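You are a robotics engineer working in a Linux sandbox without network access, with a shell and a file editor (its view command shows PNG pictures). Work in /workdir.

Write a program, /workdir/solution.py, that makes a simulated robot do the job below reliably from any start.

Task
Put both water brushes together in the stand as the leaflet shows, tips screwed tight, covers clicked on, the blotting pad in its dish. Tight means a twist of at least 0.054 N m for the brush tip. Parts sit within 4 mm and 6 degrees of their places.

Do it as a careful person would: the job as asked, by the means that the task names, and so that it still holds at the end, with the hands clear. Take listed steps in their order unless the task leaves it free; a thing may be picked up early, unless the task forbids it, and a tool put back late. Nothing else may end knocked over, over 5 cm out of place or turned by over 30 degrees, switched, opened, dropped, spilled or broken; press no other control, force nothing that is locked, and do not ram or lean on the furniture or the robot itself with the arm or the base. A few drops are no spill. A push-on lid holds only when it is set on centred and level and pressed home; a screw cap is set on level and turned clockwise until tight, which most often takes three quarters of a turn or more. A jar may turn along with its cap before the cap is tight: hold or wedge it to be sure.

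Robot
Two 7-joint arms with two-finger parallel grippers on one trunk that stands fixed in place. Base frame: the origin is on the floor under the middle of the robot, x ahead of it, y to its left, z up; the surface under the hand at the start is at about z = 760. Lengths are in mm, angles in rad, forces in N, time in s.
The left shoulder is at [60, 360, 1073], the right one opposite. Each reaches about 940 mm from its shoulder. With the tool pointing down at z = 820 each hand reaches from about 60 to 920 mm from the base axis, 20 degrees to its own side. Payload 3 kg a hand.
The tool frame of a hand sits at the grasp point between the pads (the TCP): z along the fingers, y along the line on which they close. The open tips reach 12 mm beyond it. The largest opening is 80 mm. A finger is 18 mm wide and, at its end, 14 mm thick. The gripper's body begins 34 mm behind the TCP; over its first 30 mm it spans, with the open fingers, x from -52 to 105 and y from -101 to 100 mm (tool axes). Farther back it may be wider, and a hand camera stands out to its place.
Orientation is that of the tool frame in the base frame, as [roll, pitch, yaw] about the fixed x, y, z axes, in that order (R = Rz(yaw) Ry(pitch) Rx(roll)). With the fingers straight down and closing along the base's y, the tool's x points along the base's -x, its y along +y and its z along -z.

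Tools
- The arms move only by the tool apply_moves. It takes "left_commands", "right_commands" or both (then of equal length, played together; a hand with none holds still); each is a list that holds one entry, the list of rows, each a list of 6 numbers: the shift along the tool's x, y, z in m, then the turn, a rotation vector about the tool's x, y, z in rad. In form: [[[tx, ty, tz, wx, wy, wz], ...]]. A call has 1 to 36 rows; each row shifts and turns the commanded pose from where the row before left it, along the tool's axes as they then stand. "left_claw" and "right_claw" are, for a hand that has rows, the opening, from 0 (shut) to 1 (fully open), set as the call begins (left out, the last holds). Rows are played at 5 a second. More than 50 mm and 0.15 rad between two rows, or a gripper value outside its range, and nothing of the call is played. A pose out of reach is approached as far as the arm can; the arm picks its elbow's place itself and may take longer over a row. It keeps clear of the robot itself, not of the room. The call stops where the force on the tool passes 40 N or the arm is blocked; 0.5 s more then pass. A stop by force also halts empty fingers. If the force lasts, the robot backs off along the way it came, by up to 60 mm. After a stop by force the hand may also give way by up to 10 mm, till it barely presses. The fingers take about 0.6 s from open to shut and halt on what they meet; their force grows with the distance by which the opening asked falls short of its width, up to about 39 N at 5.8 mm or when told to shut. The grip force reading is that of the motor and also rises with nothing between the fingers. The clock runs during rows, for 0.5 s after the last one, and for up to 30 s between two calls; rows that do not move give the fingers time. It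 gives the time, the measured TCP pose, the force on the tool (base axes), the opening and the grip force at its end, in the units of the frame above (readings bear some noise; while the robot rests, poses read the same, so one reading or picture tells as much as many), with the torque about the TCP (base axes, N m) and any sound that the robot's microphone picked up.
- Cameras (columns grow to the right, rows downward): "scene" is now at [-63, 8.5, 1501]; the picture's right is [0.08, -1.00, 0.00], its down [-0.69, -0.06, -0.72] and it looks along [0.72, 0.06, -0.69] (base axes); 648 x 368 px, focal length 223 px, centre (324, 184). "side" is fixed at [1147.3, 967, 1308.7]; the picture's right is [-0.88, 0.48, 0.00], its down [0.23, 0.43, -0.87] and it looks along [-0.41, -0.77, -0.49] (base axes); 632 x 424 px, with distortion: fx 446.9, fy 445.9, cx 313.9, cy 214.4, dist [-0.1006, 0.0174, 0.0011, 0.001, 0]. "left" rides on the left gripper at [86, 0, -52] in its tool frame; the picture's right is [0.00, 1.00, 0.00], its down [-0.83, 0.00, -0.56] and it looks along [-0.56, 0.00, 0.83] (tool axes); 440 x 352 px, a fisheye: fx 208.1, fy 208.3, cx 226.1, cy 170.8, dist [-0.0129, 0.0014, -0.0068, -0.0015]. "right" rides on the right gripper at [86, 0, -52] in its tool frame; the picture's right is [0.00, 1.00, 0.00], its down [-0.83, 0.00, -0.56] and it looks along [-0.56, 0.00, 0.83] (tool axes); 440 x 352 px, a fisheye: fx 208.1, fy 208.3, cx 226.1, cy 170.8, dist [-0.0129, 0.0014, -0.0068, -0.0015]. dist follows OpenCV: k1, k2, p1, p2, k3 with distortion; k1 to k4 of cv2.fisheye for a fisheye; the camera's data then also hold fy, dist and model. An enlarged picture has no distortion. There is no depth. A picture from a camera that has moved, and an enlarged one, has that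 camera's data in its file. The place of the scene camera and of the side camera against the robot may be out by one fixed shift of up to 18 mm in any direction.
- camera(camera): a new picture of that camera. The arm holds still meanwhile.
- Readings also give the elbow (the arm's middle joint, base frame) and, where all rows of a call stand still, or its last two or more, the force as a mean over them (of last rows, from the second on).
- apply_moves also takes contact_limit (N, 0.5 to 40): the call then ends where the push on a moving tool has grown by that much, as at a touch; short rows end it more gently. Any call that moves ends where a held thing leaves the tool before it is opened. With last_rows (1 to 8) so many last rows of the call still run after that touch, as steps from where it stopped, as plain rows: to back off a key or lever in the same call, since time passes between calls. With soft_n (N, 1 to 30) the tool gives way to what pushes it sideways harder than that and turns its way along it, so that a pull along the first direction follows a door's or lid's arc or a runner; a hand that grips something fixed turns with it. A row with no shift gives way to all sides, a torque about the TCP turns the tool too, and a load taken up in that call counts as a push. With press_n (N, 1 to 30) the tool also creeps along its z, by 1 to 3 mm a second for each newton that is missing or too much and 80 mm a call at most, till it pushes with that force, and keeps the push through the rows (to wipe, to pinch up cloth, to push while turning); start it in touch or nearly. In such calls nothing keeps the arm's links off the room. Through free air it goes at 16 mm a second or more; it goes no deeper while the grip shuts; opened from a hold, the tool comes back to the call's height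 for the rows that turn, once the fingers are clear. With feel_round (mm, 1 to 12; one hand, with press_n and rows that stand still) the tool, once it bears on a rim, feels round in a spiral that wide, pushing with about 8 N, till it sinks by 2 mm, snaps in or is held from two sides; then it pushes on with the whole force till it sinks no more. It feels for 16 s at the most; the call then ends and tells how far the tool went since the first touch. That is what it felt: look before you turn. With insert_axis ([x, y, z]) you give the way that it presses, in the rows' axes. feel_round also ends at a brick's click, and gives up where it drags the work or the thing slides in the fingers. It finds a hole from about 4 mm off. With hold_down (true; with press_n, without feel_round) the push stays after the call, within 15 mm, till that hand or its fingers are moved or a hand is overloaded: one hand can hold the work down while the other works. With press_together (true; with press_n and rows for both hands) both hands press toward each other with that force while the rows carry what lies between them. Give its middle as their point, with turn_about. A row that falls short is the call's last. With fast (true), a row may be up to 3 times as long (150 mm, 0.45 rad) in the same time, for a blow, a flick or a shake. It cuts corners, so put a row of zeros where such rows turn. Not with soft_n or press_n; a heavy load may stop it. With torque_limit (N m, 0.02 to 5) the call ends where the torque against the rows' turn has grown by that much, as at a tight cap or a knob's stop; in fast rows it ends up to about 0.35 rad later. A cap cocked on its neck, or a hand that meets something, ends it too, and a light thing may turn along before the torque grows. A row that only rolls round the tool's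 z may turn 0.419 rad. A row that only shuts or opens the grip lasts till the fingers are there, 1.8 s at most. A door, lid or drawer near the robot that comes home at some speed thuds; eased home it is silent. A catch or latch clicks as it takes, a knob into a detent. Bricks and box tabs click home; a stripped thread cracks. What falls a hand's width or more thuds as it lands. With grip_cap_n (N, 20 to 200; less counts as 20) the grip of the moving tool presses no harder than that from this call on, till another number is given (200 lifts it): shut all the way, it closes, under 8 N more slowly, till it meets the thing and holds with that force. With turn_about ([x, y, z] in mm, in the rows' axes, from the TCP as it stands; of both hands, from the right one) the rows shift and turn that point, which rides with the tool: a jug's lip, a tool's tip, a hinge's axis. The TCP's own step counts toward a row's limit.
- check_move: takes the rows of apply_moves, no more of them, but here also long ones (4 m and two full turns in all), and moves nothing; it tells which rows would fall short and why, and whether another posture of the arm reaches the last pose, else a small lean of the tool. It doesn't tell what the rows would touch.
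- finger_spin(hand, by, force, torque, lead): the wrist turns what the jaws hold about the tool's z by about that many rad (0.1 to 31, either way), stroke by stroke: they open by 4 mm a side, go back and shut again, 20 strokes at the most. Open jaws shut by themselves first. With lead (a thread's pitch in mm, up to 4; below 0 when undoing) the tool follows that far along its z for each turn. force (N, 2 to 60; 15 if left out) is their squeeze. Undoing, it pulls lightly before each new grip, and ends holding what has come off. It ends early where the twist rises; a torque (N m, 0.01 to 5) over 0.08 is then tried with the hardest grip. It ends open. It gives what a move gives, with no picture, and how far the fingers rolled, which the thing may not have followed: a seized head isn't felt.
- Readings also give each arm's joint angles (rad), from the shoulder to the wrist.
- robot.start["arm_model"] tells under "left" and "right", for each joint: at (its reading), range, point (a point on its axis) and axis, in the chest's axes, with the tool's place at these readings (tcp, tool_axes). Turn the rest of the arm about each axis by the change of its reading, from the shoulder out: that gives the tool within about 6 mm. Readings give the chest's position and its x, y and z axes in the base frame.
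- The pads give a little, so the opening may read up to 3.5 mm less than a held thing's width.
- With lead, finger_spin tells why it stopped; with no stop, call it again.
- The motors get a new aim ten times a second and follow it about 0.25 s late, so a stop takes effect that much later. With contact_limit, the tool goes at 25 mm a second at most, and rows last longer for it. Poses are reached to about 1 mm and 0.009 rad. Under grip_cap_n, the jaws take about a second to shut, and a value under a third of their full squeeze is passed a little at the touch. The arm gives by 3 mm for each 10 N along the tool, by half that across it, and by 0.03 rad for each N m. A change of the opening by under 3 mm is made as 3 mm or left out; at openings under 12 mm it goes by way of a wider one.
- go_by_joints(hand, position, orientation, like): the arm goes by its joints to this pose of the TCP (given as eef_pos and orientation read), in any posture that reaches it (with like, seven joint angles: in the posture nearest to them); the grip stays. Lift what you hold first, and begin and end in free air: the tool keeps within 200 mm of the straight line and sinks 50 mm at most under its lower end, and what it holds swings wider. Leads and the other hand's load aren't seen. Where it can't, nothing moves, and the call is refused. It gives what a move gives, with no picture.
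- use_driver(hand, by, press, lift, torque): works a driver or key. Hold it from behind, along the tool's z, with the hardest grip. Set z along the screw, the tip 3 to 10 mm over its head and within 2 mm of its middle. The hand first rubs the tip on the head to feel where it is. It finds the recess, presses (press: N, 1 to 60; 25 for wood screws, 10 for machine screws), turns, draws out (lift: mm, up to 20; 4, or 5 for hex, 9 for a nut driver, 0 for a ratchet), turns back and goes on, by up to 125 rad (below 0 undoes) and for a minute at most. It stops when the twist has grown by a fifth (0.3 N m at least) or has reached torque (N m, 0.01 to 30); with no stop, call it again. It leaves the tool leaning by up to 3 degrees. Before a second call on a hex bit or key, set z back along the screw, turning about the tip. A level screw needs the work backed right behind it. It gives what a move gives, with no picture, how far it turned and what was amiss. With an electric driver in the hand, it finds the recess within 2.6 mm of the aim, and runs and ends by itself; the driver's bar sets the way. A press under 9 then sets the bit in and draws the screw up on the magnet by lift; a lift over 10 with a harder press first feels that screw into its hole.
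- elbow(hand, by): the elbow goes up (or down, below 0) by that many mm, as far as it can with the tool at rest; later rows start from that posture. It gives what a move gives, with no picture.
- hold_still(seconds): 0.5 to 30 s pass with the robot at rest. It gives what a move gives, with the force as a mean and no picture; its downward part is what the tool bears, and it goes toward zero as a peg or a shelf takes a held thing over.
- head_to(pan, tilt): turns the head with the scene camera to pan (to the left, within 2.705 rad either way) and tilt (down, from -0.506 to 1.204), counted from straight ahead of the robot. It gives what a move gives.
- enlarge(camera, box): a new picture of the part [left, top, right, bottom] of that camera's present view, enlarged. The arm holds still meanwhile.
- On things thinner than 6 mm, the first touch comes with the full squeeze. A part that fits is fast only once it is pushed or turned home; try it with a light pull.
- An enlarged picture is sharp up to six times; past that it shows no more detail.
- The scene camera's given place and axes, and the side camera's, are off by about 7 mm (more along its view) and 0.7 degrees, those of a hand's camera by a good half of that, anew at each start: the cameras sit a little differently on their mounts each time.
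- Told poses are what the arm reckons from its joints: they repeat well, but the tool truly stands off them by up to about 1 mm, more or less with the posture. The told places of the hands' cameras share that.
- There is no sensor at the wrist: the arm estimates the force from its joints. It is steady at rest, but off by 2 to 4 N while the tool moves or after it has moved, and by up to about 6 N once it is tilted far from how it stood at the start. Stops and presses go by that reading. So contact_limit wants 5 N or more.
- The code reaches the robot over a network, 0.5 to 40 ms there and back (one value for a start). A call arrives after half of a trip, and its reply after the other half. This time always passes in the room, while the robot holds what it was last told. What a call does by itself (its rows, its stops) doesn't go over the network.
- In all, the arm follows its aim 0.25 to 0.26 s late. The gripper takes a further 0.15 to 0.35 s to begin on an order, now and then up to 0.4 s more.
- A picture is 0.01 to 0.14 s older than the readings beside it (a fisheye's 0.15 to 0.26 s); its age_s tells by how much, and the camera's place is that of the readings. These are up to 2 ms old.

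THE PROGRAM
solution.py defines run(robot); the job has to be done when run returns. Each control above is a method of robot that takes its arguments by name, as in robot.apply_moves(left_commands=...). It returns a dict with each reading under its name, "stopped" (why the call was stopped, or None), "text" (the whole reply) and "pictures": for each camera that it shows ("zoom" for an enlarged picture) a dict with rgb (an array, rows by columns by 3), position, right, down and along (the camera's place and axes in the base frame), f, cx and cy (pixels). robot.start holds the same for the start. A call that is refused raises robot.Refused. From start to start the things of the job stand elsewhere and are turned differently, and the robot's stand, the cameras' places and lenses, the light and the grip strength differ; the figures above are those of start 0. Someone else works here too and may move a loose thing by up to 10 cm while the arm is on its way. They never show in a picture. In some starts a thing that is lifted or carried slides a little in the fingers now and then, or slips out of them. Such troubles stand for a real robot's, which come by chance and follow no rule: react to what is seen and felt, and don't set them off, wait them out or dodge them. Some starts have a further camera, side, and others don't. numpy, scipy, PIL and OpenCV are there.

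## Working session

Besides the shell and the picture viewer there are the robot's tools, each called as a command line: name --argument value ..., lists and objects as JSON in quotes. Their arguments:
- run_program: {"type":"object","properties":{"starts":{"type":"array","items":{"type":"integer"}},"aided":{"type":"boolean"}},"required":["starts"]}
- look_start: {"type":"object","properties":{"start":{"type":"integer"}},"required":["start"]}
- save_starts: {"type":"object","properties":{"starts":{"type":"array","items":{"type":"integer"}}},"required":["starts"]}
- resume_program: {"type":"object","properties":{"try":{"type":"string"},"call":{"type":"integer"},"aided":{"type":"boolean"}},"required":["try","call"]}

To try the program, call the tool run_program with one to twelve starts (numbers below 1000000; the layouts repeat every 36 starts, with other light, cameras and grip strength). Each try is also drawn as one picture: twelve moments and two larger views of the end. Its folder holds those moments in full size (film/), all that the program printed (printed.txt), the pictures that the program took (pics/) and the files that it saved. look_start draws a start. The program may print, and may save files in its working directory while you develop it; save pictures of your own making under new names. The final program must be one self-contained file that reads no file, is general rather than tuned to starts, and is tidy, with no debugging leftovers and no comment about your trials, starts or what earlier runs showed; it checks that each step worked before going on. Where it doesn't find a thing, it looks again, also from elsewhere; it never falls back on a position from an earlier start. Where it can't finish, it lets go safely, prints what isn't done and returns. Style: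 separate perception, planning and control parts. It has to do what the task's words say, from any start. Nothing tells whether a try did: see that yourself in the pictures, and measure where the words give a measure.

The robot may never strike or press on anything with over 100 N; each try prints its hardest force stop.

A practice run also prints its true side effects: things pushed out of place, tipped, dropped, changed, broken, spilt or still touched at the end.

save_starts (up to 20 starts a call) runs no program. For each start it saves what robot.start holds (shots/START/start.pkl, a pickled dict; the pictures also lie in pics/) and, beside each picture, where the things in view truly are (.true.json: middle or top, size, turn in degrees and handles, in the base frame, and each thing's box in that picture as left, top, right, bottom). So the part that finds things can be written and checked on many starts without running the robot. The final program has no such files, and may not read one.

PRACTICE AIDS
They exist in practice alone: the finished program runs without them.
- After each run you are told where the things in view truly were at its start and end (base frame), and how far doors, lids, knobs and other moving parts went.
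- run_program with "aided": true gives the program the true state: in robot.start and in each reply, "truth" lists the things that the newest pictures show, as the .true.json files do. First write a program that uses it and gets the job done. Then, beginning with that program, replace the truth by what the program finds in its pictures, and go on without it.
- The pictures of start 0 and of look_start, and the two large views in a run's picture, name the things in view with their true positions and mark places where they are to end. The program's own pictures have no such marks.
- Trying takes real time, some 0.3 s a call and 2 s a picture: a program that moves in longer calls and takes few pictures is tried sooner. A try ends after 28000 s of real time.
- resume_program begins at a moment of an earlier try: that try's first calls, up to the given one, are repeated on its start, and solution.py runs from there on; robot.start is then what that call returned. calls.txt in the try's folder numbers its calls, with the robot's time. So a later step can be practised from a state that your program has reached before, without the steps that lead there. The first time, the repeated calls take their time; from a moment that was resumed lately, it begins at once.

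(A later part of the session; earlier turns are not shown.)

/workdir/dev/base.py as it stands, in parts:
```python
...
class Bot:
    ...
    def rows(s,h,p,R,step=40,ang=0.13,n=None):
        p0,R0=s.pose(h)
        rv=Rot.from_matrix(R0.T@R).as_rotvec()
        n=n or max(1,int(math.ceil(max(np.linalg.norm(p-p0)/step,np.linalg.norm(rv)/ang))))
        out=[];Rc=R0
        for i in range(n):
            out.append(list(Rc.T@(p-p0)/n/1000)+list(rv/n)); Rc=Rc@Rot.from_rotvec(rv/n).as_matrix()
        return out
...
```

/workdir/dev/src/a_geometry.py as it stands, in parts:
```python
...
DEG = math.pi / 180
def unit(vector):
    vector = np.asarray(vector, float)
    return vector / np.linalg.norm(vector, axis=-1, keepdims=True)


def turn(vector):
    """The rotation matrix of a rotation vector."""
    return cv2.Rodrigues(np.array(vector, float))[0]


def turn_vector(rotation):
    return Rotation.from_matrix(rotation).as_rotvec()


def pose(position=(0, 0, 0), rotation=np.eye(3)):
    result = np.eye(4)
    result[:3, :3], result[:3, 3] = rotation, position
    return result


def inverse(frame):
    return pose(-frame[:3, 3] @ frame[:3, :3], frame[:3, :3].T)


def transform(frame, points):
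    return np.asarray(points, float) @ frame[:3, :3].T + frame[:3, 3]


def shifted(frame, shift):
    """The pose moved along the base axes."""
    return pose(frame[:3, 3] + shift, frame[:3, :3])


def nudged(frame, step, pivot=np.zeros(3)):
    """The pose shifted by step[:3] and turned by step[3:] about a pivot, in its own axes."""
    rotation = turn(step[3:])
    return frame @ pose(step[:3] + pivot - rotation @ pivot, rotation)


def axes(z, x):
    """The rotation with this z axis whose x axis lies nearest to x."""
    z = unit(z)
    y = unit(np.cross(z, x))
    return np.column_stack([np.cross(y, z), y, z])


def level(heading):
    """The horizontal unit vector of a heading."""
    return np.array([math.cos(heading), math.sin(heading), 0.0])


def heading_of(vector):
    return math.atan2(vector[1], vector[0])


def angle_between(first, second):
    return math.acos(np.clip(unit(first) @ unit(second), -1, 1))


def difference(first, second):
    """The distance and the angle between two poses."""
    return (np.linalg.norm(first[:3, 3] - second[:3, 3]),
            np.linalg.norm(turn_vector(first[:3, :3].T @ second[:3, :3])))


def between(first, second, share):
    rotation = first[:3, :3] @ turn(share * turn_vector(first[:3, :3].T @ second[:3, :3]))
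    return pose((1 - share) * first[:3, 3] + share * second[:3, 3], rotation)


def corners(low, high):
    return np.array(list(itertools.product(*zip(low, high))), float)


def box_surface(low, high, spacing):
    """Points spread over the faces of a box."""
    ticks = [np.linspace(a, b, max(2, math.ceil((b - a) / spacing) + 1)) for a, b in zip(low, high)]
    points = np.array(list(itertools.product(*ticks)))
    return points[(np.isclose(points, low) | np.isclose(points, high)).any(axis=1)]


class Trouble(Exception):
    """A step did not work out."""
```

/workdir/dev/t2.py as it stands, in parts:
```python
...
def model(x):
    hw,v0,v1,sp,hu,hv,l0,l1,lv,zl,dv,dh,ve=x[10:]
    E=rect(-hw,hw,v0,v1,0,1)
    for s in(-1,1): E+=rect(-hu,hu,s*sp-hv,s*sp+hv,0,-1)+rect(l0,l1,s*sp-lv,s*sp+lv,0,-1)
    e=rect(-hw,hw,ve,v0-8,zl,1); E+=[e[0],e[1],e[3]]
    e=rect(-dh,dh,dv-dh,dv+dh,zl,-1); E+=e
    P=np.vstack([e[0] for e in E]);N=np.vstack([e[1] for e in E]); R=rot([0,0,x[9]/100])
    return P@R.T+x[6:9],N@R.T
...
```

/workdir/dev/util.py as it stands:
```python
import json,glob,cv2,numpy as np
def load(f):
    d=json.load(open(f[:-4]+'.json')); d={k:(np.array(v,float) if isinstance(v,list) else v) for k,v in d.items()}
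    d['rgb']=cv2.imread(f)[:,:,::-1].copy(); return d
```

```bash
cd /workdir/dev/src && python3 - <<'E'
s=open('a_geometry.py').read()
s=s.replace('''class Trouble(Exception):''','''@dataclass
class Box:
    """A box with rounded edges, given by its middle pose and its half sizes."""
    frame: np.ndarray
    half: np.ndarray
    rounding: float = 0.0

    @classmethod
    def spanning(cls, frame, low, high, rounding=0.0):
        low, high = np.array(low, float), np.array(high, float)
        return cls(frame @ pose((low + high) / 2), (high - low) / 2, rounding)

    def distance(self, points):
        """The signed distances of points from the surface."""
        local = (points - self.frame[:3, 3]) @ self.frame[:3, :3]
        beyond = np.abs(local) - self.half + self.rounding
        outside = np.linalg.norm(np.maximum(beyond, 0), axis=-1)
        return outside + np.minimum(beyond.max(axis=-1), 0) - self.rounding

    def hides(self, eye, points):
        """Which points the box hides from an eye."""
        into = inverse(self.frame)
        start = transform(into, eye)
        rays = transform(into, points) - start
        rays[np.abs(rays) < 1e-9] = 1e-9
        first, second = (-self.half - start) / rays, (self.half - start) / rays
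        enter, leave = np.minimum(first, second).max(axis=-1), np.maximum(first, second).min(axis=-1)
        return (enter < leave) & (leave > 0) & (enter < 1)


class Trouble(Exception):''')
open('a_geometry.py','w').write(s)
E
cat > b_models.py <<'E'
# ======================================================================================
# Models of the things and of the hand
# ======================================================================================

TABLE_HEIGHT = 760.0

# The stand's frame lies on its top, midway between the holes; y runs from BROAD to FINE.
STAND_TO_TABLE = 40.0
STAND_TO_BOARD = 34.0
SEAT_DEPTH = 26.0
HOLES = {'blue': 25.0, 'orange': -25.0}
HOLE_HALF = (7.1, 9.2)
DISH, DISH_HALF, DISH_RIM = -78.3, 21.4, -16.0

# Heights over a barrel's foot at which the other parts have their own foot.
TIP_SET_ON, TIP_HOME, COVER_HOME = 90.5, 86.0, 103.0


@dataclass
class Shape:
    """A part as a stack of convex pieces along its z axis, with its foot at the origin."""
    name: str
    pieces: list
    bounds: list
    length: float
    round: bool

    @property
    def middle(self):
        return Z * self.length / 2

    def boxes(self, frame):
        return [Box.spanning(frame, (-x, -y, low), (x, y, high), rounding)
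                for x, y, low, high, rounding in self.bounds]

    def vertices(self):
        return np.vstack([vertices for vertices, _ in self.pieces])


def section(half_x, half_y, height, squareness=2.0, count=32):
    angles = np.linspace(0, 2 * math.pi, count, endpoint=False)
    ring = np.column_stack([np.cos(angles), np.sin(angles)])
    ring = np.sign(ring) * np.abs(ring) ** (2 / squareness) * (half_x, half_y)
    return np.column_stack([ring, np.full(count, height)])


def turned_piece(material, *profile):
    """A round piece from pairs of height and radius."""
    return np.vstack([section(radius, radius, height) for height, radius in profile]), material


def barrel_body():
    insets = ((0, 1.0), (1.5, 0), (83.0, 0), (86.0, 1.0))
    return np.vstack([section(6.5 - inset, 8.5 - inset, height, 3.2) for height, inset in insets]), 'colour'


def pad_body():
    directions = unit([d for d in itertools.product((-1, 0, 1), repeat=3) if any(d)])
    core = corners((-18, -18, 2), (18, 18, 20))
    return np.array([corner + 2 * d for corner in core for d in directions
                     if (d * (corner - 11 * Z) >= 0).all()]), 'colour'


PAD = Shape('pad', [pad_body()], [(20, 20, 0, 22, 2)], 22.0, False)
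BARREL = Shape('barrel', [barrel_body(), turned_piece('grey', (86, 4.7), (93.5, 4.7), (95, 3.8))],
               [(6.5, 8.5, 0, 86, 3), (4.8, 4.8, 82, 95, 3)], 95.0, False)
TIP = Shape('tip', [turned_piece('colour', (0, 7.4), (0.8, 8.0), (12, 8.0)),
                    turned_piece('colour', (12, 7.5), (18, 7.5), (18.5, 7.0)),
                    turned_piece('colour', (18.5, 5.2), (27.5, 5.2), (31, 3.7)),
                    turned_piece('black', (31, 3.5), (43, 2.6)),
                    turned_piece('white', (43, 2.2), (47, 2.4), (57, 0.2))],
            [(8, 8, 0, 18.5, 4), (5.2, 5.2, 14, 31, 4), (3.5, 3.5, 28, 57, 3)], 57.0, True)
COVER = Shape('cover', [turned_piece('colour', (0, 7.5), (45, 7.5), (47.2, 6.8), (48, 5.5))],
              [(7.5, 7.5, 0, 48, 4)], 48.0, True)


@dataclass(eq=False)
class Part:
    shape: Shape
    colour: str
    frame: np.ndarray = None
    seated: bool = False

    @property
    def name(self):
        return f'{self.colour} {self.shape.name}'

    @property
    def middle(self):
        return transform(self.frame, self.shape.middle)


def seat_of(part, stand):
    """The pose in which a part ends."""
    if part.shape is PAD:
        return stand @ pose((0, DISH, -SEAT_DEPTH))
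    height = {'barrel': 0.0, 'tip': TIP_HOME, 'cover': COVER_HOME}[part.shape.name]
    return stand @ pose((0, HOLES[part.colour], height - SEAT_DEPTH))


def stand_boxes(stand):
    return [Box.spanning(stand, (-36, -50, -STAND_TO_BOARD), (36, 53, 0)),
            Box.spanning(stand, (-36, -110, -STAND_TO_BOARD), (36, -50, DISH_RIM))]


def stand_outline():
    """Points on the stand's edges, and the way from white to dark at each."""
    def rectangle(low, high, height, outward, sides=range(4)):
        loop = [(low[0], low[1]), (high[0], low[1]), (high[0], high[1]), (low[0], high[1])]
        for side in sides:
            start, end = (np.array([*loop[k % 4], height]) for k in (side, side + 1))
            for share in np.linspace(0.15, 0.85, 10):
                yield start + share * (end - start), outward * np.cross(unit(end - start), Z)

    edges = [*rectangle((-36, -50), (36, 53), 0, 1), *rectangle((-36, -110), (36, -58), DISH_RIM, 1, (0, 1, 3))]
    for y in HOLES.values():
        edges += rectangle((-HOLE_HALF[0], y - HOLE_HALF[1]), (HOLE_HALF[0], y + HOLE_HALF[1]), 0, -1)
        edges += rectangle((-18.75, y - 10), (-12.8, y + 10), 0, -1)
    return tuple(np.array(column) for column in zip(*edges))


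def bench_boxes(board):
    """The table, the mat with its clutter, and the board with its cradles and pegs.

    The board's frame is that of the stand where it is first seen.
    """
    table, top = -STAND_TO_TABLE, -STAND_TO_BOARD
    spans = [((-195, -1200, table - 50), (700, 900, table)),
             ((-120, -245, table), (60, 195, top)),
             ((88, -260, table), (450, 260, table + 5)),
             ((125, -700, table), (700, 700, table + 30)),
             ((300, -1200, table), (700, 900, table + 250))]
    for side in (-1, 1):
        for along in (116.5, 174.5):
            y = side * along - 25
            spans.append(((-6, y - 5.5, top), (26, y + 5.5, top + 14.5)))
        for along in (124, 180):
            y = side * along - 25
            spans.append(((-80, y - 5, top), (-70, y + 5, top + 14)))
    return [Box.spanning(board, low, high) for low, high in spans]


LEAFLET_WIDTH, LEAFLET_DEPTH, LEAFLET_HEIGHT, LEAFLET_LEAN = 420.0, 193.0, 265.0, 30 * DEG


def leaflet_boxes(corner):
    """The leaning sheet, its foot and its strut; corner is the foot's near right corner."""
    sheet = corner @ pose(rotation=turn(Y * LEAFLET_LEAN))
    slant = LEAFLET_HEIGHT / math.cos(LEAFLET_LEAN)
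    return [Box.spanning(sheet, (-8, -6, 0), (8, LEAFLET_WIDTH, slant + 6)),
            Box.spanning(corner, (0, 0, 0), (LEAFLET_DEPTH, LEAFLET_WIDTH, 2)),
            Box.spanning(corner, (60, 90, 0), (LEAFLET_DEPTH, LEAFLET_WIDTH, 190))]


FULL_OPENING = 80.0
FINGER_REACH = 12.0


def finger_points(opening):
    """Points on both fingers, in the tool frame."""
    pad = box_surface((-9, 0, -8), (9, 14, FINGER_REACH), 4.7)
    link = np.array([(x, y + spread, z) for z, spread in ((-15, 3), (-22, 8), (-29, 14), (-34, 17))
                     for x in (-11, 0, 11) for y in (3, 15)])
    finger = np.vstack([pad, link]) + Y * opening / 2
    return np.vstack([finger, finger * (1, -1, 1)])


HAND_POINTS = np.vstack([box_surface((-24, -101, -44), (24, 101, -34), 13),
                         box_surface((-32, -104, -100), (32, 104, -44), 22),
                         box_surface((-52, -18, -76), (-28, 18, -37), 14),
                         box_surface((70, -18, -76), (106, 18, -41), 12),
                         box_surface((32, -8, -80), (70, 8, -56), 14)])


def hand_boxes(tool, opening):
    """What the hand hides from its own camera."""
    boxes = [Box.spanning(tool, (-30, -101, -100), (26, 101, -34))]
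    for side in (-1, 1):
        finger = tool @ pose(Y * side * opening / 2, turn(Z * math.pi * (side < 0)))
        link = finger @ pose((0, 9, -6), turn(X * 33 * DEG))
        boxes += [Box.spanning(finger, (-9.5, 0.3, -10), (9.5, 14.5, FINGER_REACH + 0.5)),
                  Box.spanning(link, (-12, -9, -40), (12, 7, 0))]
    return boxes


E
cat > d_planning.py <<'E'
# ======================================================================================
# Planning
# ======================================================================================

class Chain:
    """The kinematics of one arm, for many postures at once."""

    JOINT_MARGIN = 0.08

    def __init__(self, model, chest):
        self.reference, self.limits = np.array(model['at']), np.array(model['range'])
        self.points = transform(chest, model['point'])
        self.axes = unit(model['axis']) @ chest[:3, :3].T
        tool_axes = Rotation.from_matrix(np.array(model['tool_axes']).T).as_matrix()
        self.tool = chest @ pose(model['tcp'], tool_axes)
        self.cross = np.array([np.cross(np.eye(3), axis) for axis in self.axes])
        self.shoulder = self.points[0]

    def forward(self, joints):
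        """The tool poses, and a point on and the axis of each joint."""
        change = np.atleast_2d(joints) - self.reference
        count = len(change)
        rotation, shift = np.tile(np.eye(3), (count, 1, 1)), np.zeros((count, 3))
        points, directions = np.empty((count, 7, 3)), np.empty((count, 7, 3))
        sine, versine = np.sin(change)[..., None, None], 1 - np.cos(change)[..., None, None]
        for k, cross in enumerate(self.cross):
            points[:, k], directions[:, k] = rotation @ self.points[k] + shift, rotation @ self.axes[k]
            rotation = rotation @ (np.eye(3) + sine[:, k] * cross + versine[:, k] * (cross @ cross))
            shift = points[:, k] - rotation @ self.points[k]
        link = np.tile(np.eye(4), (count, 1, 1))
        link[:, :3, :3], link[:, :3, 3] = rotation, shift
        return link @ self.tool, points, directions

    def solve(self, goal, seeds, steps=40):
        """Postures for a tool pose, one from each seed, and which of them reach it."""
        low, high = self.limits[:, 0] + self.JOINT_MARGIN, self.limits[:, 1] - self.JOINT_MARGIN
        joints = np.clip(np.atleast_2d(seeds), low, high)
        for _ in range(steps):
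            tool, points, directions = self.forward(joints)
            error = np.hstack([(goal[:3, 3] - tool[:, :3, 3]) / 300,
                               turn_vector(goal[:3, :3] @ tool[:, :3, :3].transpose(0, 2, 1))])
            size = np.linalg.norm(error, axis=1)
            if size.max() < 1e-3:
                break
            columns = np.concatenate([np.cross(directions, tool[:, None, :3, 3] - points) / 300, directions], axis=2)
            damping = (1e-4 + 0.02 * size ** 2)[:, None, None] * np.eye(6)
            for _ in range(2):
                normal = columns.transpose(0, 2, 1) @ columns + damping
                step = (columns @ np.linalg.solve(normal, error[..., None]))[..., 0]
                columns[((joints <= low) & (step < 0)) | ((joints >= high) & (step > 0))] = 0
            step *= 0.5 / np.maximum(0.5, np.abs(step).max(axis=1, keepdims=True))
            joints = np.clip(joints + step, low, high)
        return joints, size < 2e-3

    def strain(self, joints):
        """How awkward postures are: near the joints' ends, stretched, or with the elbow low."""
        room = np.minimum(joints - self.limits[:, 0], self.limits[:, 1] - joints)
        elbow = self.forward(joints)[1][:, 3]
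        return (12 * np.maximum(0, 0.45 - room) ** 2 / 0.45).sum(axis=1) + \
            4 * np.maximum(0, 0.8 - joints[:, 3]) + np.maximum(0, 1200 - elbow[:, 2]) / 70

    def spheres(self, joints):
        """Balls round the links of one posture: their middles and radii."""
        tool, points, directions = (values[0] for values in self.forward(joints))
        elbow, wrist, flange = points[3], points[5], points[6]
        balls = [(self.shoulder + share * (elbow - self.shoulder), 75) for share in (0.5, 1)]
        balls += [(elbow + share * (wrist - elbow), 72) for share in (0.25, 0.5, 0.75)]
        balls += [(wrist + directions[5] * side, 58) for side in (-72, 0, 72)]
        balls += [(transform(tool, (0, 0, depth)), 52) for depth in (-135, -175, -215, -250)]
        balls += [(transform(tool, (0, side, -133)), 28) for side in (-66, 66)]
        middles, radii = zip(*balls)
        return np.array(middles), np.array(radii)


class Planner:
    """Finds postures and ways for one arm among boxes."""

    HAND_MARGIN = 3.0
    JOINT_WEIGHTS = np.array([1, 1, 1, 0.8, 0.5, 0.5, 0.25])

    def __init__(self, chain, side):
        self.chain = chain
        outward = 1 if side == 'left' else -1
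        self.rest = np.array([-0.45, -0.35, 0.0, 2.2, 0.0, 1.0, -0.8])
        self.ready = np.array([0.35, -0.1, 0.0, 2.05, 0.0, 1.15, -0.8])
        self.outward = outward
        random = np.random.default_rng(0)
        spread = np.array([0.4, 0.3, 0.7, 0.4, 1.5, 0.8, 1.7])
        self.seeds = np.array([0.5, 0.5, 0.0, 1.6, 0.0, 1.1, -0.8]) + spread * random.uniform(-1.3, 1.3, (22, 7))

    @staticmethod
    def gap(points, boxes, radii=0.0):
        """The least distance from points, or from balls round them, to boxes."""
        middle = points.mean(axis=0)
        extent = np.linalg.norm(points - middle, axis=1).max() + np.max(radii)
        near = [box for box in boxes if box.distance(middle) < extent + 40]
        return min([40.0] + [(box.distance(points) - radii).min() for box in near])

    def hand_gap(self, tool, opening, boxes):
        return min(self.gap(transform(tool, finger_points(opening)), boxes),
                   self.gap(transform(tool, HAND_POINTS), boxes) - self.HAND_MARGIN)

    def arm_gap(self, joints, boxes):
        middles, radii = self.chain.spheres(joints)
        return self.gap(middles, boxes, radii)

    def postures(self, goal, boxes, current):
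        """The clear postures for a tool pose, best first, each with its cost."""
        if np.linalg.norm(transform(goal, (0, 0, -207)) - self.chain.shoulder) > 812:
            return []
        joints, reached = self.chain.solve(goal, np.vstack([current, self.seeds]))
        joints = joints[reached]
        if not len(joints):
            return []
        costs = self.chain.strain(joints) + 0.5 * np.abs(joints - current) @ self.JOINT_WEIGHTS
        found = []
        for k in np.argsort(costs):
            if len(found) < 5 and all(np.abs(joints[k] - other).max() > 0.25 for _, other in found):
                gap = self.arm_gap(joints[k], boxes)
                if gap > 0:
                    found.append((costs[k] + max(0, 25 - gap) / 15, joints[k]))
        return sorted(found, key=lambda entry: entry[0])

    def follow(self, joints, goals, boxes):
        """The posture after straight moves through poses, or None if the arm cannot make them."""
        for goal in goals:
            start = self.chain.forward(joints)[0][0]
            distance, angle = difference(start, goal)
            count = max(1, math.ceil(max(distance / 45, angle / 0.3)))
            for k in range(1, count + 1):
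                (following,), (reached,) = self.chain.solve(between(start, goal, k / count), joints, 15)
                if not reached or np.abs(following - joints).max() > 0.7 or self.arm_gap(following, boxes) < 0:
                    return None
                joints = following
        return joints

    def swing_is_clear(self, start, end, opening, load, boxes):
        """Whether an even move of all joints stays near the straight line and clear of the boxes."""
        travel = np.abs(end - start).max()
        shares = np.linspace(0, 1, 6 + int(travel * 9))
        path = start + shares[:, None] * (end - start)
        tools = self.chain.forward(path)[0]
        places = tools[:, :3, 3]
        line = places[0] + shares[:, None] * (places[-1] - places[0])
        if np.linalg.norm(places - line, axis=1).max() > 170 or places[:, 2].min() < line[:, 2].min() - 35:
            return False
        for share, joints, tool in zip(shares[1:-1], path[1:-1], tools[1:-1]):
            margin = min(20, 60 * min(share, 1 - share) * travel)
            gaps = [self.hand_gap(tool, opening, boxes), self.arm_gap(joints, boxes)]
            if load is not None:
                gaps.append(self.gap(transform(tool, load), boxes))
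            if min(gaps) < margin:
                return False
        return True

    def route(self, start, end, opening, load, boxes):
        """The postures to swing through from start to end, or None."""
        def raised(joints, heights):
            tool = self.chain.forward(joints)[0][0]
            for height in heights:
                inward = unit((self.chain.shoulder - tool[:3, 3]) * (1, 1, 0))
                (above,), (reached,) = self.chain.solve(shifted(tool, (Z + 0.2 * inward) * height), joints)
                if reached:
                    yield above

        def clear(first, second):
            key = first.tobytes() + second.tobytes()
            if key not in checked:
                checked[key] = self.swing_is_clear(first, second, opening, load, boxes)
            return checked[key]

        checked = {}
        if clear(start, end):
            return [end]
        ups, downs = list(raised(start, (70, 150, 260))), list(raised(end, (70, 150, 260)))
        middles = list(raised((start + end) / 2, (0, 80, 180))) + [self.ready]
        ways = [[via] for trio in itertools.zip_longest(ups, downs, middles) for via in trio if via is not None]
        ways += [[up, down] for up in ups for down in downs]
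        ways += [[up, middle, down] for middle in middles for up in ups for down in downs]
        for way in ways:
            stops = [start, *way, end]
            if all(clear(first, second) for first, second in zip(stops, stops[1:])):
                return stops[1:]
        return None


def viewing_poses(mount, target, direction, distance):
    """Tool poses from which the hand's camera sees a target along a direction, clear of the fingers."""
    ray = unit((0, -math.tan(12 * DEG), 1))
    in_camera = axes(ray, X)
    for roll in np.arange(0, 360, 30) * DEG:
        rotation = axes(direction, X + 0.01 * Y) @ turn(Z * roll) @ in_camera.T
        yield pose(target - unit(direction) * distance, rotation) @ inverse(mount)


E
cat > e_control.py <<'E'
# ======================================================================================
# Control
# ======================================================================================

class Link:
    """Calls the robot and keeps its newest readings."""

    def __init__(self, robot):
        self.robot, self.readings = robot, dict(robot.start)

    def call(self, name, **arguments):
        try:
            reply = getattr(self.robot, name)(**arguments)
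        except self.robot.Refused as refusal:
            raise Trouble(f'{name} was refused: {refusal}') from refusal
        self.readings.update(reply)
        return reply

    def enlarge(self, camera, pixels, limits):
        """A picture of the part of a camera's view that holds these pixels."""
        middle = (pixels.min(axis=0) + pixels.max(axis=0)) / 2
        half = min(max(18, np.ptp(pixels, axis=0).max() / 2), min(limits) / 2)
        middle = np.clip(middle, half, np.array(limits) - half)
        box = [int(round(value)) for value in (*(middle - half), *(middle + half))]
        return self.call('enlarge', camera=camera, box=box)['pictures']['zoom']


class Arm:
    """One arm with its gripper and camera."""

    MAX_ROWS = 36
    REST_ROW = [0.0] * 6

    def __init__(self, link, side):
        start = link.robot.start
        self.link, self.side = link, side
        chest = pose(start['chest position'], np.array(start['chest axes']).T)
        self.planner = Planner(Chain(start['arm_model'][side], chest), side)
        self.lens = start['pictures'][side]
        self.aim = self.tool
        self.told_mount = inverse(self.tool) @ camera_pose(self.lens)
        self.correction = np.eye(4)
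        self.balance = None

    def reading(self, name):
        return np.array(self.link.readings[f'{self.side}_{name}'], float)

    @property
    def tool(self):
        return pose(self.reading('eef_pos'), Rotation.from_euler('xyz', self.reading('orientation')).as_matrix())

    @property
    def joints(self):
        return self.reading('joint angles')

    @property
    def opening(self):
        return float(self.reading('gripper_width'))

    @property
    def mount(self):
        return self.told_mount @ self.correction

    def play(self, rows, **options):
        for first in range(0, len(rows), self.MAX_ROWS):
            options[f'{self.side}_commands'] = [rows[first:first + self.MAX_ROWS]]
            reply = self.link.call('apply_moves', **options)
            if reply['stopped']:
                break
        return reply

    def rows_to(self, goal, step):
        distance, angle = difference(self.aim, goal)
        count = max(1, math.ceil(max(distance / step, angle / 0.12)))
        stations = [between(self.aim, goal, k / count) for k in range(count + 1)]
        steps = [inverse(first) @ second for first, second in zip(stations, stations[1:])]
        return [[*(step[:3, 3] / 1000).tolist(), *turn_vector(step[:3, :3]).tolist()] for step in steps]

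    def move(self, goal, step=25):
        """A straight move through free air."""
        reply = self.play(self.rows_to(goal, step) + [self.REST_ROW] * 2)
        self.aim = goal
        if reply['stopped']:
            self.aim = self.tool
            raise Trouble(f'the {self.side} arm was stopped: {reply["stopped"]}')

    def settle(self, goal, tolerance=0.35, step=25):
        """A straight move, corrected until the readings agree with the goal."""
        self.move(goal, step)
        for _ in range(3):
            distance, angle = difference(self.tool, goal)
            if distance < tolerance and angle < tolerance / 70:
                break
            self.aim = self.tool
            self.move(goal, step)

    def touch(self, goal, force=7.0, step=2.0):
        """Moves gently towards a goal; tells whether something was met on the way."""
        reply = self.play(self.rows_to(goal, step), contact_limit=force)
        self.aim = self.tool if reply['stopped'] else goal
        return bool(reply['stopped'])

    def press(self, force):
        """Pushes straight down with a force; tells whether a snap was heard."""
        reply = self.play([self.REST_ROW] * 10, press_n=force, insert_axis=(-self.tool[2, :3]).tolist())
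        self.aim = self.tool
        return 'snap' in reply['text'] or 'click' in reply['text']

    def grip(self, opening, **options):
        options[f'{self.side}_claw'] = opening / FULL_OPENING
        self.play([self.REST_ROW] * 6, **options)

    def swing(self, joints, goal=None):
        """Goes to a posture by the joints."""
        if goal is None:
            goal = self.planner.chain.forward(joints)[0][0]
        reply = self.link.call('go_by_joints', hand=self.side, position=goal[:3, 3].tolist(), like=joints.tolist(),
                               orientation=Rotation.from_matrix(goal[:3, :3]).as_euler('xyz').tolist())
        self.aim = goal
        if reply['stopped']:
            self.aim = self.tool
            raise Trouble(f'the {self.side} arm was stopped: {reply["stopped"]}')

    def spin(self, angle, **options):
        """Screws what the fingers hold; gives how far they rolled and whether the twist stopped them."""
        reply = self.link.call('finger_spin', hand=self.side, by=angle, **options)
        self.aim = self.tool
        lines = [line for line in reply['text'].splitlines() if line.startswith('fingers rolled')]
        rolled = abs(float(lines[0].split(':')[1].split()[0])) if lines else 0.0
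        return rolled, 'twist' in (reply['stopped'] or '')

    def look(self, points):
        """An enlarged picture that holds these points."""
        self.link.call('hold_still', seconds=0.5)
        local = transform(inverse(self.tool @ self.mount), points)
        radius = np.maximum(np.linalg.norm(local[:, :2], axis=1, keepdims=True), 1e-9)
        pixels = local[:, :2] / radius * np.arctan2(radius, local[:, 2:]) * self.lens['f']
        height, width = self.lens['rgb'].shape[:2]
        picture = self.link.enlarge(self.side, pixels + (self.lens['cx'], self.lens['cy']), (width, height))
        return View(picture, self.correction, self.balance, hand_boxes(self.tool, self.opening))


E
cd /workdir; python3 - <<'E'
import pickle,sys,time
src=open('dev/src/a_geometry.py').read()+open('dev/src/b_models.py').read()+open('dev/src/d_planning.py').read()
exec(src)
np.set_printoptions(precision=2,suppress=True,linewidth=200)
s=pickle.load(open('shots/3/start.pkl','rb'))
for side in('left','right'):
    c=Chain(s['arm_model'][side],pose(s['chest position'],np.array(s['chest axes']).T)); P=Planner(c,side)
    print(c.forward(s[side+'_joint angles'])[0][0][:3,3],s[side+'_eef_pos'])
    for q in(P.rest,P.ready): print(c.forward(q)[0][0][:3].ravel(),c.forward(q)[1][0,3])
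    t=time.time(); r=P.postures(pose((730,30,880),axes(X-.2*Z,Z)),bench_boxes(pose((730,55,800))),P.ready); print(time.time()-t); 
    for x in r: print(x)
    t=time.time(); print(P.route(P.rest,r[0][1],30,None,bench_boxes(pose((730,55,800))))); print(time.time()-t)
print(len(HAND_POINTS),len(finger_points(20)))
E
```

```text
[ 563.72  283.17 1085.63] [563.6, 283.3, 1085.4]
[  -0.91    0.32    0.26  514.72    0.36    0.93    0.13  579.51   -0.2     0.21   -0.96 1198.87] [  32.34  346.58 1398.38]
[  -0.41    0.91    0.04  562.06    0.91    0.41   -0.01  176.67   -0.03    0.03   -1.   1127.2 ] [ 107.61  342.64 1395.9 ]
0.01566314697265625
(np.float64(1.3287142893080557), array([ 0.49,  0.71,  0.07,  1.79, -2.41,  0.88, -0.45]))
(np.float64(1.5866143338715497), array([ 0.75,  0.73, -0.23,  1.77, -2.34,  0.77, -0.33]))
(np.float64(1.90728594032696), array([ 0.98,  0.8 , -0.5 ,  1.74, -2.28,  0.66, -0.22]))
(np.float64(2.4782142745679625), array([-0.  ,  0.83,  0.62,  1.83, -2.58,  1.07, -0.69]))
(np.float64(11.093373358454416), array([ 1.46,  1.55, -1.1 ,  1.8 ,  0.68, -0.43, -2.28]))
[array([ 0.49,  0.71,  0.07,  1.79, -2.41,  0.88, -0.45])]
0.01869654655456543
[ 587.72 -158.94 1034.56] [587.4, -158.0, 1034.6]
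[  -0.91   -0.32    0.26  514.65   -0.36    0.93   -0.13 -579.59   -0.2    -0.21   -0.96 1198.85] [  32.34 -346.54 1398.33]
[  -0.41   -0.91    0.04  562.05   -0.91    0.41    0.01 -176.79   -0.03   -0.03   -1.   1127.19] [ 107.57 -342.63 1395.85]
0.015449047088623047
(np.float64(1.4212822755390646), array([ 0.57,  0.79,  0.06,  1.65, -2.29,  0.87, -0.55]))
(np.float64(1.4497556239432523), array([ 0.34,  0.82,  0.34,  1.68, -2.39,  0.98, -0.65]))
(np.float64(1.7006405969889533), array([ 0.84,  0.82, -0.27,  1.63, -2.19,  0.74, -0.44]))
(np.float64(1.98842830593584), array([ 1.04,  0.89, -0.52,  1.61, -2.1 ,  0.62, -0.35]))
(np.float64(2.0525011294053326), array([ 0.09,  0.92,  0.64,  1.7 , -2.52,  1.1 , -0.78]))
[array([ 0.57,  0.79,  0.06,  1.65, -2.29,  0.87, -0.55])]
0.018169879913330078
444 240
```

```bash
cd /workdir/dev/src && cat > c_perception.py <<'E'
# ======================================================================================
# Perception
# ======================================================================================

def camera_pose(picture):
    rotation = np.column_stack([picture['right'], picture['down'], picture['along']])
    return pose(picture['position'], Rotation.from_matrix(rotation).as_matrix())


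class View:
    """An undistorted picture with the place of its camera."""

    def __init__(self, picture, correction=np.eye(4), balance=None, screens=()):
        self.rgb = picture['rgb'].astype(np.float32) * (1.0 if balance is None else balance)
        self.frame = camera_pose(picture) @ correction
        self.focal, self.centre = picture['f'], np.array([picture['cx'], picture['cy']]) - 0.5
        self.size = np.array(self.rgb.shape[1::-1])
        self.screens = list(screens)

    @property
    def eye(self):
        return self.frame[:3, 3]

    def project(self, points, frame=None):
        frame = self.frame if frame is None else frame
        local = (points - frame[:3, 3]) @ frame[:3, :3]
        return self.centre + self.focal * local[..., :2] / np.maximum(local[..., 2:], 1.0)

    def rays(self, pixels):
        local = np.concatenate([(pixels - self.centre) / self.focal, np.ones_like(pixels[..., :1])], axis=-1)
        return unit(local @ self.frame[:3, :3].T)

    def shows(self, points, boxes=()):
        """Which points lie in the picture and behind neither the hand nor one of the boxes."""
        pixels = self.project(points)
        shown = ((pixels > 2) & (pixels < self.size - 3)).all(axis=-1)
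        for box in [*self.screens, *boxes]:
            shown &= ~box.hides(self.eye, points)
        return shown

    def sample(self, image, points):
        """The values of an image of this view at points in space; zero outside it."""
        pixels = self.project(points).astype(np.float32)
        if pixels.ndim == 2:
            return cv2.remap(image, pixels[None], None, cv2.INTER_LINEAR)[0]
        return cv2.remap(image, pixels, None, cv2.INTER_LINEAR)


def plane_grid(frame, low, high, step):
    """Points on a frame's xy plane; rows run along x."""
    x, y = np.meshgrid(*(np.arange(a, b + step / 2, step) for a, b in zip(low, high)), indexing='ij')
    return transform(frame, np.stack([x, y, np.zeros_like(x)], axis=-1))


def stand_pattern(step):
    """The stand's top from above: white, with dark holes and a coloured label before each."""
    points = plane_grid(np.eye(4), (-32, -46), (32, 48), step)
    x, y = points[..., 0], points[..., 1]
    pattern = np.full(points.shape, 200, np.float32)
    for colour, middle in HOLES.items():
        pattern[(np.abs(x) < HOLE_HALF[0]) & (np.abs(y - middle) < HOLE_HALF[1])] = 90
        label = (np.abs(x + 15.8) < 3) & (np.abs(y - middle) < 10)
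        pattern[label] = (45, 95, 180) if colour == 'blue' else (205, 120, 45)
    return cv2.GaussianBlur(pattern, (0, 0), 1.2 / step)


def spot_stand(view, around, reach):
    """The best match for the stand's top within reach of a pose: its score and pose."""
    step = 2.0 if reach > 100 else 1.0
    pattern = stand_pattern(step)
    best = (-1.0, around)
    for angle in np.arange(-30, 31, 3) * DEG:
        frame = around @ pose(rotation=turn(Z * angle))
        grid = plane_grid(frame, (-reach - 32, -reach - 46), (reach + 32, reach + 48), step)
        scores = cv2.matchTemplate(view.sample(view.rgb, grid), pattern, cv2.TM_CCOEFF_NORMED)
        row, column = np.unravel_index(np.nan_to_num(scores).argmax(), scores.shape)
        if scores[row, column] > best[0]:
            best = (float(scores[row, column]), frame @ pose((row * step - reach, column * step - reach, 0)))
    return best


def find_edges(image, pixels, normals, reach, falling):
    """Looks along the normals for edges; gives their places and which were found.

    With falling, the image is a single channel that has to fall along the normal.
    """
    spacing = 0.25
    offsets = np.arange(-reach - 1, reach + 1.01, spacing)
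    lines = pixels[:, None] + normals[:, None] * offsets[None, :, None]
    channels = [map_coordinates(channel, [lines[..., 1], lines[..., 0]], order=3, mode='nearest', prefilter=False)
                for channel in cv2.split(image)]
    slopes = np.gradient(channels, spacing, axis=2)
    strength = -slopes[0] if falling else np.sqrt((slopes ** 2).mean(axis=0))
    peaks = np.zeros_like(strength)
    inner = strength[:, 1:-1]
    peaks[:, 1:-1] = inner * ((inner >= strength[:, :-2]) & (inner > strength[:, 2:]))
    best = (peaks * np.exp(-0.5 * (offsets / (0.8 * reach)) ** 2)).argmax(axis=1).clip(1, len(offsets) - 2)
    before, peak, after = (strength[np.arange(len(best)), best + k] for k in (-1, 0, 1))
    fraction = np.clip(0.5 * (before - after) / np.minimum(before - 2 * peak + after, -1e-6), -1, 1)
    found = peaks[np.arange(len(best)), best] > 2.5
    return pixels + normals * (offsets[best] + spacing * fraction)[:, None], found


@dataclass
class Fit:
    frame: np.ndarray
    support: float
    correction: np.ndarray = None


def fit_edges(views, outline, guess, spread, reaches, pivot=np.zeros(3), mount_spread=np.zeros(6), falling=False):
    """Moves a thing, and maybe the camera on its mount, until its outline lies on edges in the views.

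    outline(view, frame) gives points in the thing's frame and their normals in the picture.
    The spreads say how far each of the six freedoms may be off; zero fixes it.
    """
    spreads = np.concatenate([spread, mount_spread])
    free = spreads > 0

    def unpack(values):
        steps = np.zeros(12)
        steps[free] = values * spreads[free]
        return nudged(guess, steps[:6], pivot), nudged(np.eye(4), steps[6:])

    def misses(values, matches):
        frame, correction = unpack(values)
        return np.concatenate([((view.project(transform(frame, points), view.frame @ correction) - edges)
                                * normals).sum(axis=1) for view, points, normals, edges in matches])

    images = [view.rgb.min(axis=2) if falling else view.rgb for view in views]
    values, support = np.zeros(free.sum()), 0.0
    for reach in reaches:
        frame, correction = unpack(values)
        matches, total = [], 0
        for view, image in zip(views, images):
            points, normals = outline(view, frame)
            if len(points):
                pixels = view.project(transform(frame, points), view.frame @ correction)
                edges, found = find_edges(image, pixels, normals, reach, falling)
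                matches.append((view, points[found], normals[found], edges[found]))
                total += len(points)
        if sum(len(match[1]) for match in matches) < 12:
            return Fit(guess, 0.0, np.eye(4))
        scale = max(0.5, reach / 5)

        def residuals(trial):
            relative = misses(trial, matches) / scale
            return np.concatenate([0.5 * np.sign(relative) * np.sqrt(np.log1p(relative ** 2)), trial])

        values = least_squares(residuals, values, max_nfev=25).x
        support = (np.abs(misses(values, matches)) < 1.3).sum() / total
    frame, correction = unpack(values)
    return Fit(frame, support, correction)


def fit_stand(views, guess, boxes=(), spread=(3, 3, 1, 0, 0, 0.03), reaches=(8, 5, 3, 2), **options):
    points, outward = stand_outline()

    def outline(view, frame):
        placed = transform(frame, points)
        pixels = view.project(placed)
        along = unit(view.project(transform(frame, points + np.cross(outward, Z))) - pixels)
        normals = along[:, ::-1] * (1, -1)
        normals *= np.sign(((view.project(transform(frame, points + outward)) - pixels) * normals).sum(axis=1))[:, None]
        shown = view.shows(placed + Z * 0.5, [*boxes, stand_boxes(frame)[0]])
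        return points[shown], normals[shown]

    return fit_edges(views, outline, guess, np.array(spread, float), reaches, falling=True, **options)


def calibrate(views, guess):
    """Finds the stand, and how a hand's camera truly sits, from views of it from several sides."""
    spotted = [spot_stand(view, guess, 40) for view in views]
    views = [view for view, (score, _) in zip(views, spotted) if score > 0.6]
    frames = [frame for score, frame in spotted if score > 0.6]
    if len(views) < 3:
        return Fit(guess, 0.0)
    inside = plane_grid(np.eye(4), (-20, -35), (20, 35), 10).reshape(-1, 3)
    heading = np.median([heading_of(frame[:3, 0]) for frame in frames])
    guess = pose(np.mean([frame[:3, 3] for frame in frames], axis=0), turn(Z * heading))
    mount_spread = np.array([5, 5, 5, 0.01, 0.01, 0.01])

    def misses(values):
        frame, correction = nudged(guess, [*values[:2], 0, 0, 0, 0]), nudged(np.eye(4), values[2:] * mount_spread)
        return np.concatenate([*((view.project(transform(frame, inside), view.frame @ correction)
                                  - view.project(transform(seen, inside))).ravel() / 20
                                 for view, seen in zip(views, frames)), values[2:]])

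    values = least_squares(misses, np.zeros(8)).x
    rough = nudged(np.eye(4), values[2:] * mount_spread)
    for view in views:
        view.frame = view.frame @ rough
    fit = fit_stand(views, nudged(guess, [*values[:2], 0, 0, 0, 0]), spread=(5, 5, 0.15, 0, 0, 0.05),
                    reaches=(10, 7, 5, 3, 2), mount_spread=mount_spread)
    for view in views:
        view.frame = view.frame @ fit.correction
    return Fit(fit.frame, fit.support, rough @ fit.correction)


def white_balance(views, stand):
    """The gains that make the stand's top grey."""
    patch = plane_grid(stand, (12, -42), (30, 45), 3).reshape(-1, 3)
    whites = [np.median(view.sample(view.rgb, patch[view.shows(patch)]), axis=0)
              for view in views if view.shows(patch).any()]
    white = np.median([colour / colour.mean() for colour in whites], axis=0)
    return (1 / white).astype(np.float32)


E
cat > f_task.py <<'E'
# ======================================================================================
# The job
# ======================================================================================

class Workshop:
    """What is known of the bench, and the ways to look at it and to move over it."""

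    def __init__(self, robot):
        self.link = Link(robot)
        self.arms = [Arm(self.link, side) for side in ('left', 'right')]
        self.stand = self.board = self.leaflet = None
        self.parts = [Part(PAD, 'magenta')] + [Part(shape, colour) for shape in (BARREL, TIP, COVER) for colour in HOLES]
        self.held = None

    def boxes(self, without=()):
        """Everything that the arms have to keep clear of."""
        if self.stand is None:
            return [Box.spanning(np.eye(4), (400, -900, 0), (1400, 900, TABLE_HEIGHT + 200))]
        boxes = bench_boxes(self.board) + stand_boxes(self.stand) + leaflet_boxes(self.leaflet)
        for part in self.parts:
            if part.frame is not None and part not in without and not (self.held and part is self.held.part):
                boxes += part.shape.boxes(part.frame)
        return boxes

    def other(self, arm):
        return self.arms[1 - self.arms.index(arm)]

    def travel(self, arm, postures, goal=None):
        """Swings an arm to the first of some postures to which there is a clear way."""
        load = None if self.held is None or self.held.arm is not arm else self.held.points()
        boxes = self.boxes()
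        for joints in postures:
            route = arm.planner.route(arm.joints, joints, arm.opening, load, boxes)
            if route is not None:
                for stop in route[:-1]:
                    arm.swing(stop)
                arm.swing(joints, goal)
                return
        raise Trouble(f'the {arm.side} arm has no clear way')

    def rest(self, arm):
        if np.abs(arm.joints - arm.planner.rest).max() > 0.3:
            self.travel(arm, [arm.planner.rest])

    def go(self, arm, goal):
        """Takes the tool to a pose in free air."""
        self.rest(self.other(arm))
        self.travel(arm, [joints for _, joints in arm.planner.postures(goal, self.boxes(), arm.joints)], goal)

    def aim_camera(self, arm, target, direction, distances, heading=None, without=()):
        """Brings a hand's camera to where it sees a target along a direction; tells whether it could.

        With a heading, the camera's side of the hand points as nearly that way as it can.
        """
        boxes, screens = self.boxes(), self.boxes(without)
        for distance in distances:
            if any(box.hides(target - direction * distance, target[None] + 3 * Z)[0] for box in screens):
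                continue
            options = []
            for goal in viewing_poses(arm.mount, target, direction, distance):
                if goal[2, 2] < -0.45 and arm.planner.hand_gap(goal, FULL_OPENING, boxes) > 18:
                    astray = 0 if heading is None else 4 * angle_between(goal[:3, 0] * (1, 1, 0), level(heading))
                    options += [(cost + astray, joints, goal)
                                for cost, joints in arm.planner.postures(goal, boxes, arm.joints)[:1]]
            for _, joints, goal in sorted(options, key=lambda option: option[0])[:3]:
                if arm.planner.route(arm.joints, joints, arm.opening, None, boxes) is not None:
                    self.rest(self.other(arm))
                    self.travel(arm, [joints], goal)
                    return True
        return False

    def head_view(self, target, width):
        """An enlarged picture from the head, this many mm wide at the target."""
        offset = target - self.link.robot.start['pictures']['scene']['position']
        self.link.call('head_to', pan=heading_of(offset), tilt=math.atan2(-offset[2], np.linalg.norm(offset[:2])))
        self.link.call('hold_still', seconds=0.5)
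        lens = self.link.robot.start['pictures']['scene']
        size = np.array(lens['rgb'].shape[1::-1])
        half = np.minimum(size / size[0] * lens['f'] * width / 2 / np.linalg.norm(offset), size / 2)
        box = [int(value) for value in (*(size / 2 - half), *(size / 2 + half))]
        return View(self.link.call('enlarge', camera='scene', box=box)['pictures']['zoom'])

    def find_stand(self):
        """Looks over the table with the head until it finds the stand."""
        for x, y in ((700, 0), (700, 250), (700, -250), (500, 0)):
            around = pose((x, y, TABLE_HEIGHT + STAND_TO_TABLE))
            score, frame = spot_stand(self.head_view(around[:3, 3], 800), around, 260)
            if score > 0.65:
                self.stand = self.board = frame
                return
        raise Trouble('the stand was not found')

    def calibrate(self, arm):
        """Looks at the stand from several sides, to learn where it is and how the hand's camera sits."""
        home = heading_of(arm.planner.chain.shoulder - self.stand[:3, 3])
        outline = transform(self.stand, corners((-55, -125, 0), (55, 70, 0)))
        target = transform(self.stand, (0, -20, 0))
        for distance in (210, 250):
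            views = []
            for side, lean, heading in ((0, 42, 0), (60, 22, 75), (0, 8, 180), (-60, 22, -75), (0, 15, 0)):
                direction = -level(home + side * DEG) * math.sin(lean * DEG) - Z * math.cos(lean * DEG)
                if self.aim_camera(arm, target, direction, (distance, distance + 60), home + heading * DEG):
                    views.append(arm.look(outline))
            fit = calibrate(views, self.stand)
            if fit.support > 0.6:
                self.stand = self.board = fit.frame
                arm.correction, arm.balance = fit.correction, white_balance(views, fit.frame)
                return
        raise Trouble(f'the {arm.side} camera did not find the stand')


E
cat > /workdir/dev/build.sh <<'E'
cd /workdir; cat dev/src/[a-f]_*.py "$@" > solution.py
E
cat > /workdir/dev/collect1.py <<'E'
import pickle,time
np.set_printoptions(precision=2,suppress=True,linewidth=200)
LOG=[]
_call=Link.call
def call(self,name,**a):
    r=_call(self,name,**a)
    if name=='enlarge':
        LOG.append(dict(tag=TAG[0],camera=a['camera'],pic=r['pictures']['zoom'],truth=r.get('truth'),readings={k:v for k,v in self.readings.items() if k.startswith(('left','right'))}))
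    return r
Link.call=call
TAG=['head']
def run(robot):
    w=Workshop(robot)
    try:
        for a in w.arms: w.rest(a)
        w.find_stand(); print('head',w.stand[:3,3],heading_of(w.stand[:3,0])/DEG)
        TAG[0]='leaflet'; w.head_view(transform(w.stand,(-40,260,40)),750)
        w.leaflet=w.stand@pose((-170,215,-40))
        for a in w.arms:
            TAG[0]='cal'; t=time.process_time(); w.calibrate(a)
            print(a.side,w.stand[:3,3],heading_of(w.stand[:3,0])/DEG,a.correction[:3,3],turn_vector(a.correction[:3,:3])/DEG,a.balance,time.process_time()-t)
            TAG[0]='survey'
            for v in (75,200):
                T=transform(w.stand,(-35,-25+v*a.planner.outward,-30))
                d=unit(unit((T-a.planner.chain.shoulder)*(1,1,0))*0.15-Z)
                ok=w.aim_camera(a,T,d,(330,380),math.pi)
                if ok: a.look(T+corners((-165,-150,0),(165,150,0)))
                else: print('no view',v)
            LOG.append(dict(tag='result',side=a.side,stand=w.stand,correction=a.correction,balance=a.balance))
        for a in w.arms: w.rest(a)
    except Trouble as e: print('TROUBLE',e)
    pickle.dump(LOG,open('log.pkl','wb'))
E
cd /workdir; sh dev/build.sh dev/collect1.py; python3 - <<'E'
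exec(open('solution.py').read()); exec(open('dev/util.py').read())
v=View(load('runs/004_start0/pics/007_zoom.png'))
t=time.time(); print(spot_stand(v,pose((700,0,800)),260),time.time()-t)
F=sorted(glob.glob('runs/006_start0/pics/*zoom.png'))[:6]; vs=[View(load(f)) for f in F]
t=time.time(); f=calibrate(vs,pose((735,50,800))); print(f,turn_vector(f.correction[:3,:3])*100,time.time()-t, white_balance(vs,f.frame))
E
```

```text
(0.9333533644676208, array([[  1.,   0.,   0., 722.],
       [  0.,   1.,   0.,  42.],
       [  0.,   0.,   1., 800.],
       [  0.,   0.,   0.,   1.]])) 0.39378929138183594
Fit(frame=array([[  1.  ,  -0.  ,   0.  , 730.15],
       [  0.  ,   1.  ,   0.  ,  54.95],
       [  0.  ,   0.  ,   1.  , 800.1 ],
       [  0.  ,   0.  ,   0.  ,   1.  ]]), support=np.float64(0.9992753623188406), correction=array([[ 1.  ,  0.  , -0.  ,  2.8 ],
       [-0.  ,  1.  ,  0.01,  0.49],
       [ 0.  , -0.01,  1.  , -5.76],
       [ 0.  ,  0.  ,  0.  ,  1.  ]])) [-1.15 -0.17 -0.45] 0.6675586700439453 [0.99 0.99 1.02]
```

```bash
cd /workdir; python3 - <<'E'
s=open('dev/src/f_task.py').read()
s=s.replace('''        for distance in (210, 250):
            views = []
            for side, lean, heading in ((0, 42, 0), (60, 22, 75), (0, 8, 180), (-60, 22, -75), (0, 15, 0)):
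                direction = -level(home + side * DEG) * math.sin(lean * DEG) - Z * math.cos(lean * DEG)
                if self.aim_camera(arm, target, direction, (distance, distance + 60), home + heading * DEG):
''','''        for further in (0, 40):
            views = []
            for side, lean, heading, distance in CALIBRATION_VIEWS:
                direction = -level(home + side * DEG) * math.sin(lean * DEG) - Z * math.cos(lean * DEG)
                if self.aim_camera(arm, target, direction, distance + further + np.array([0, 40]), home + heading * DEG):
''').replace('''class Workshop:''','''# The camera's bearing, its lean from upright and the hand's heading in degrees, and the distance.
CALIBRATION_VIEWS = ((0, 20, 0, 330), (0, 45, 0, 150), (60, 25, 80, 190), (0, 8, 170, 160), (-60, 25, -80, 260))


class Workshop:''')
open('dev/src/f_task.py','w').write(s)
E
sh dev/build.sh dev/collect1.py
```

```text
(no output)
```

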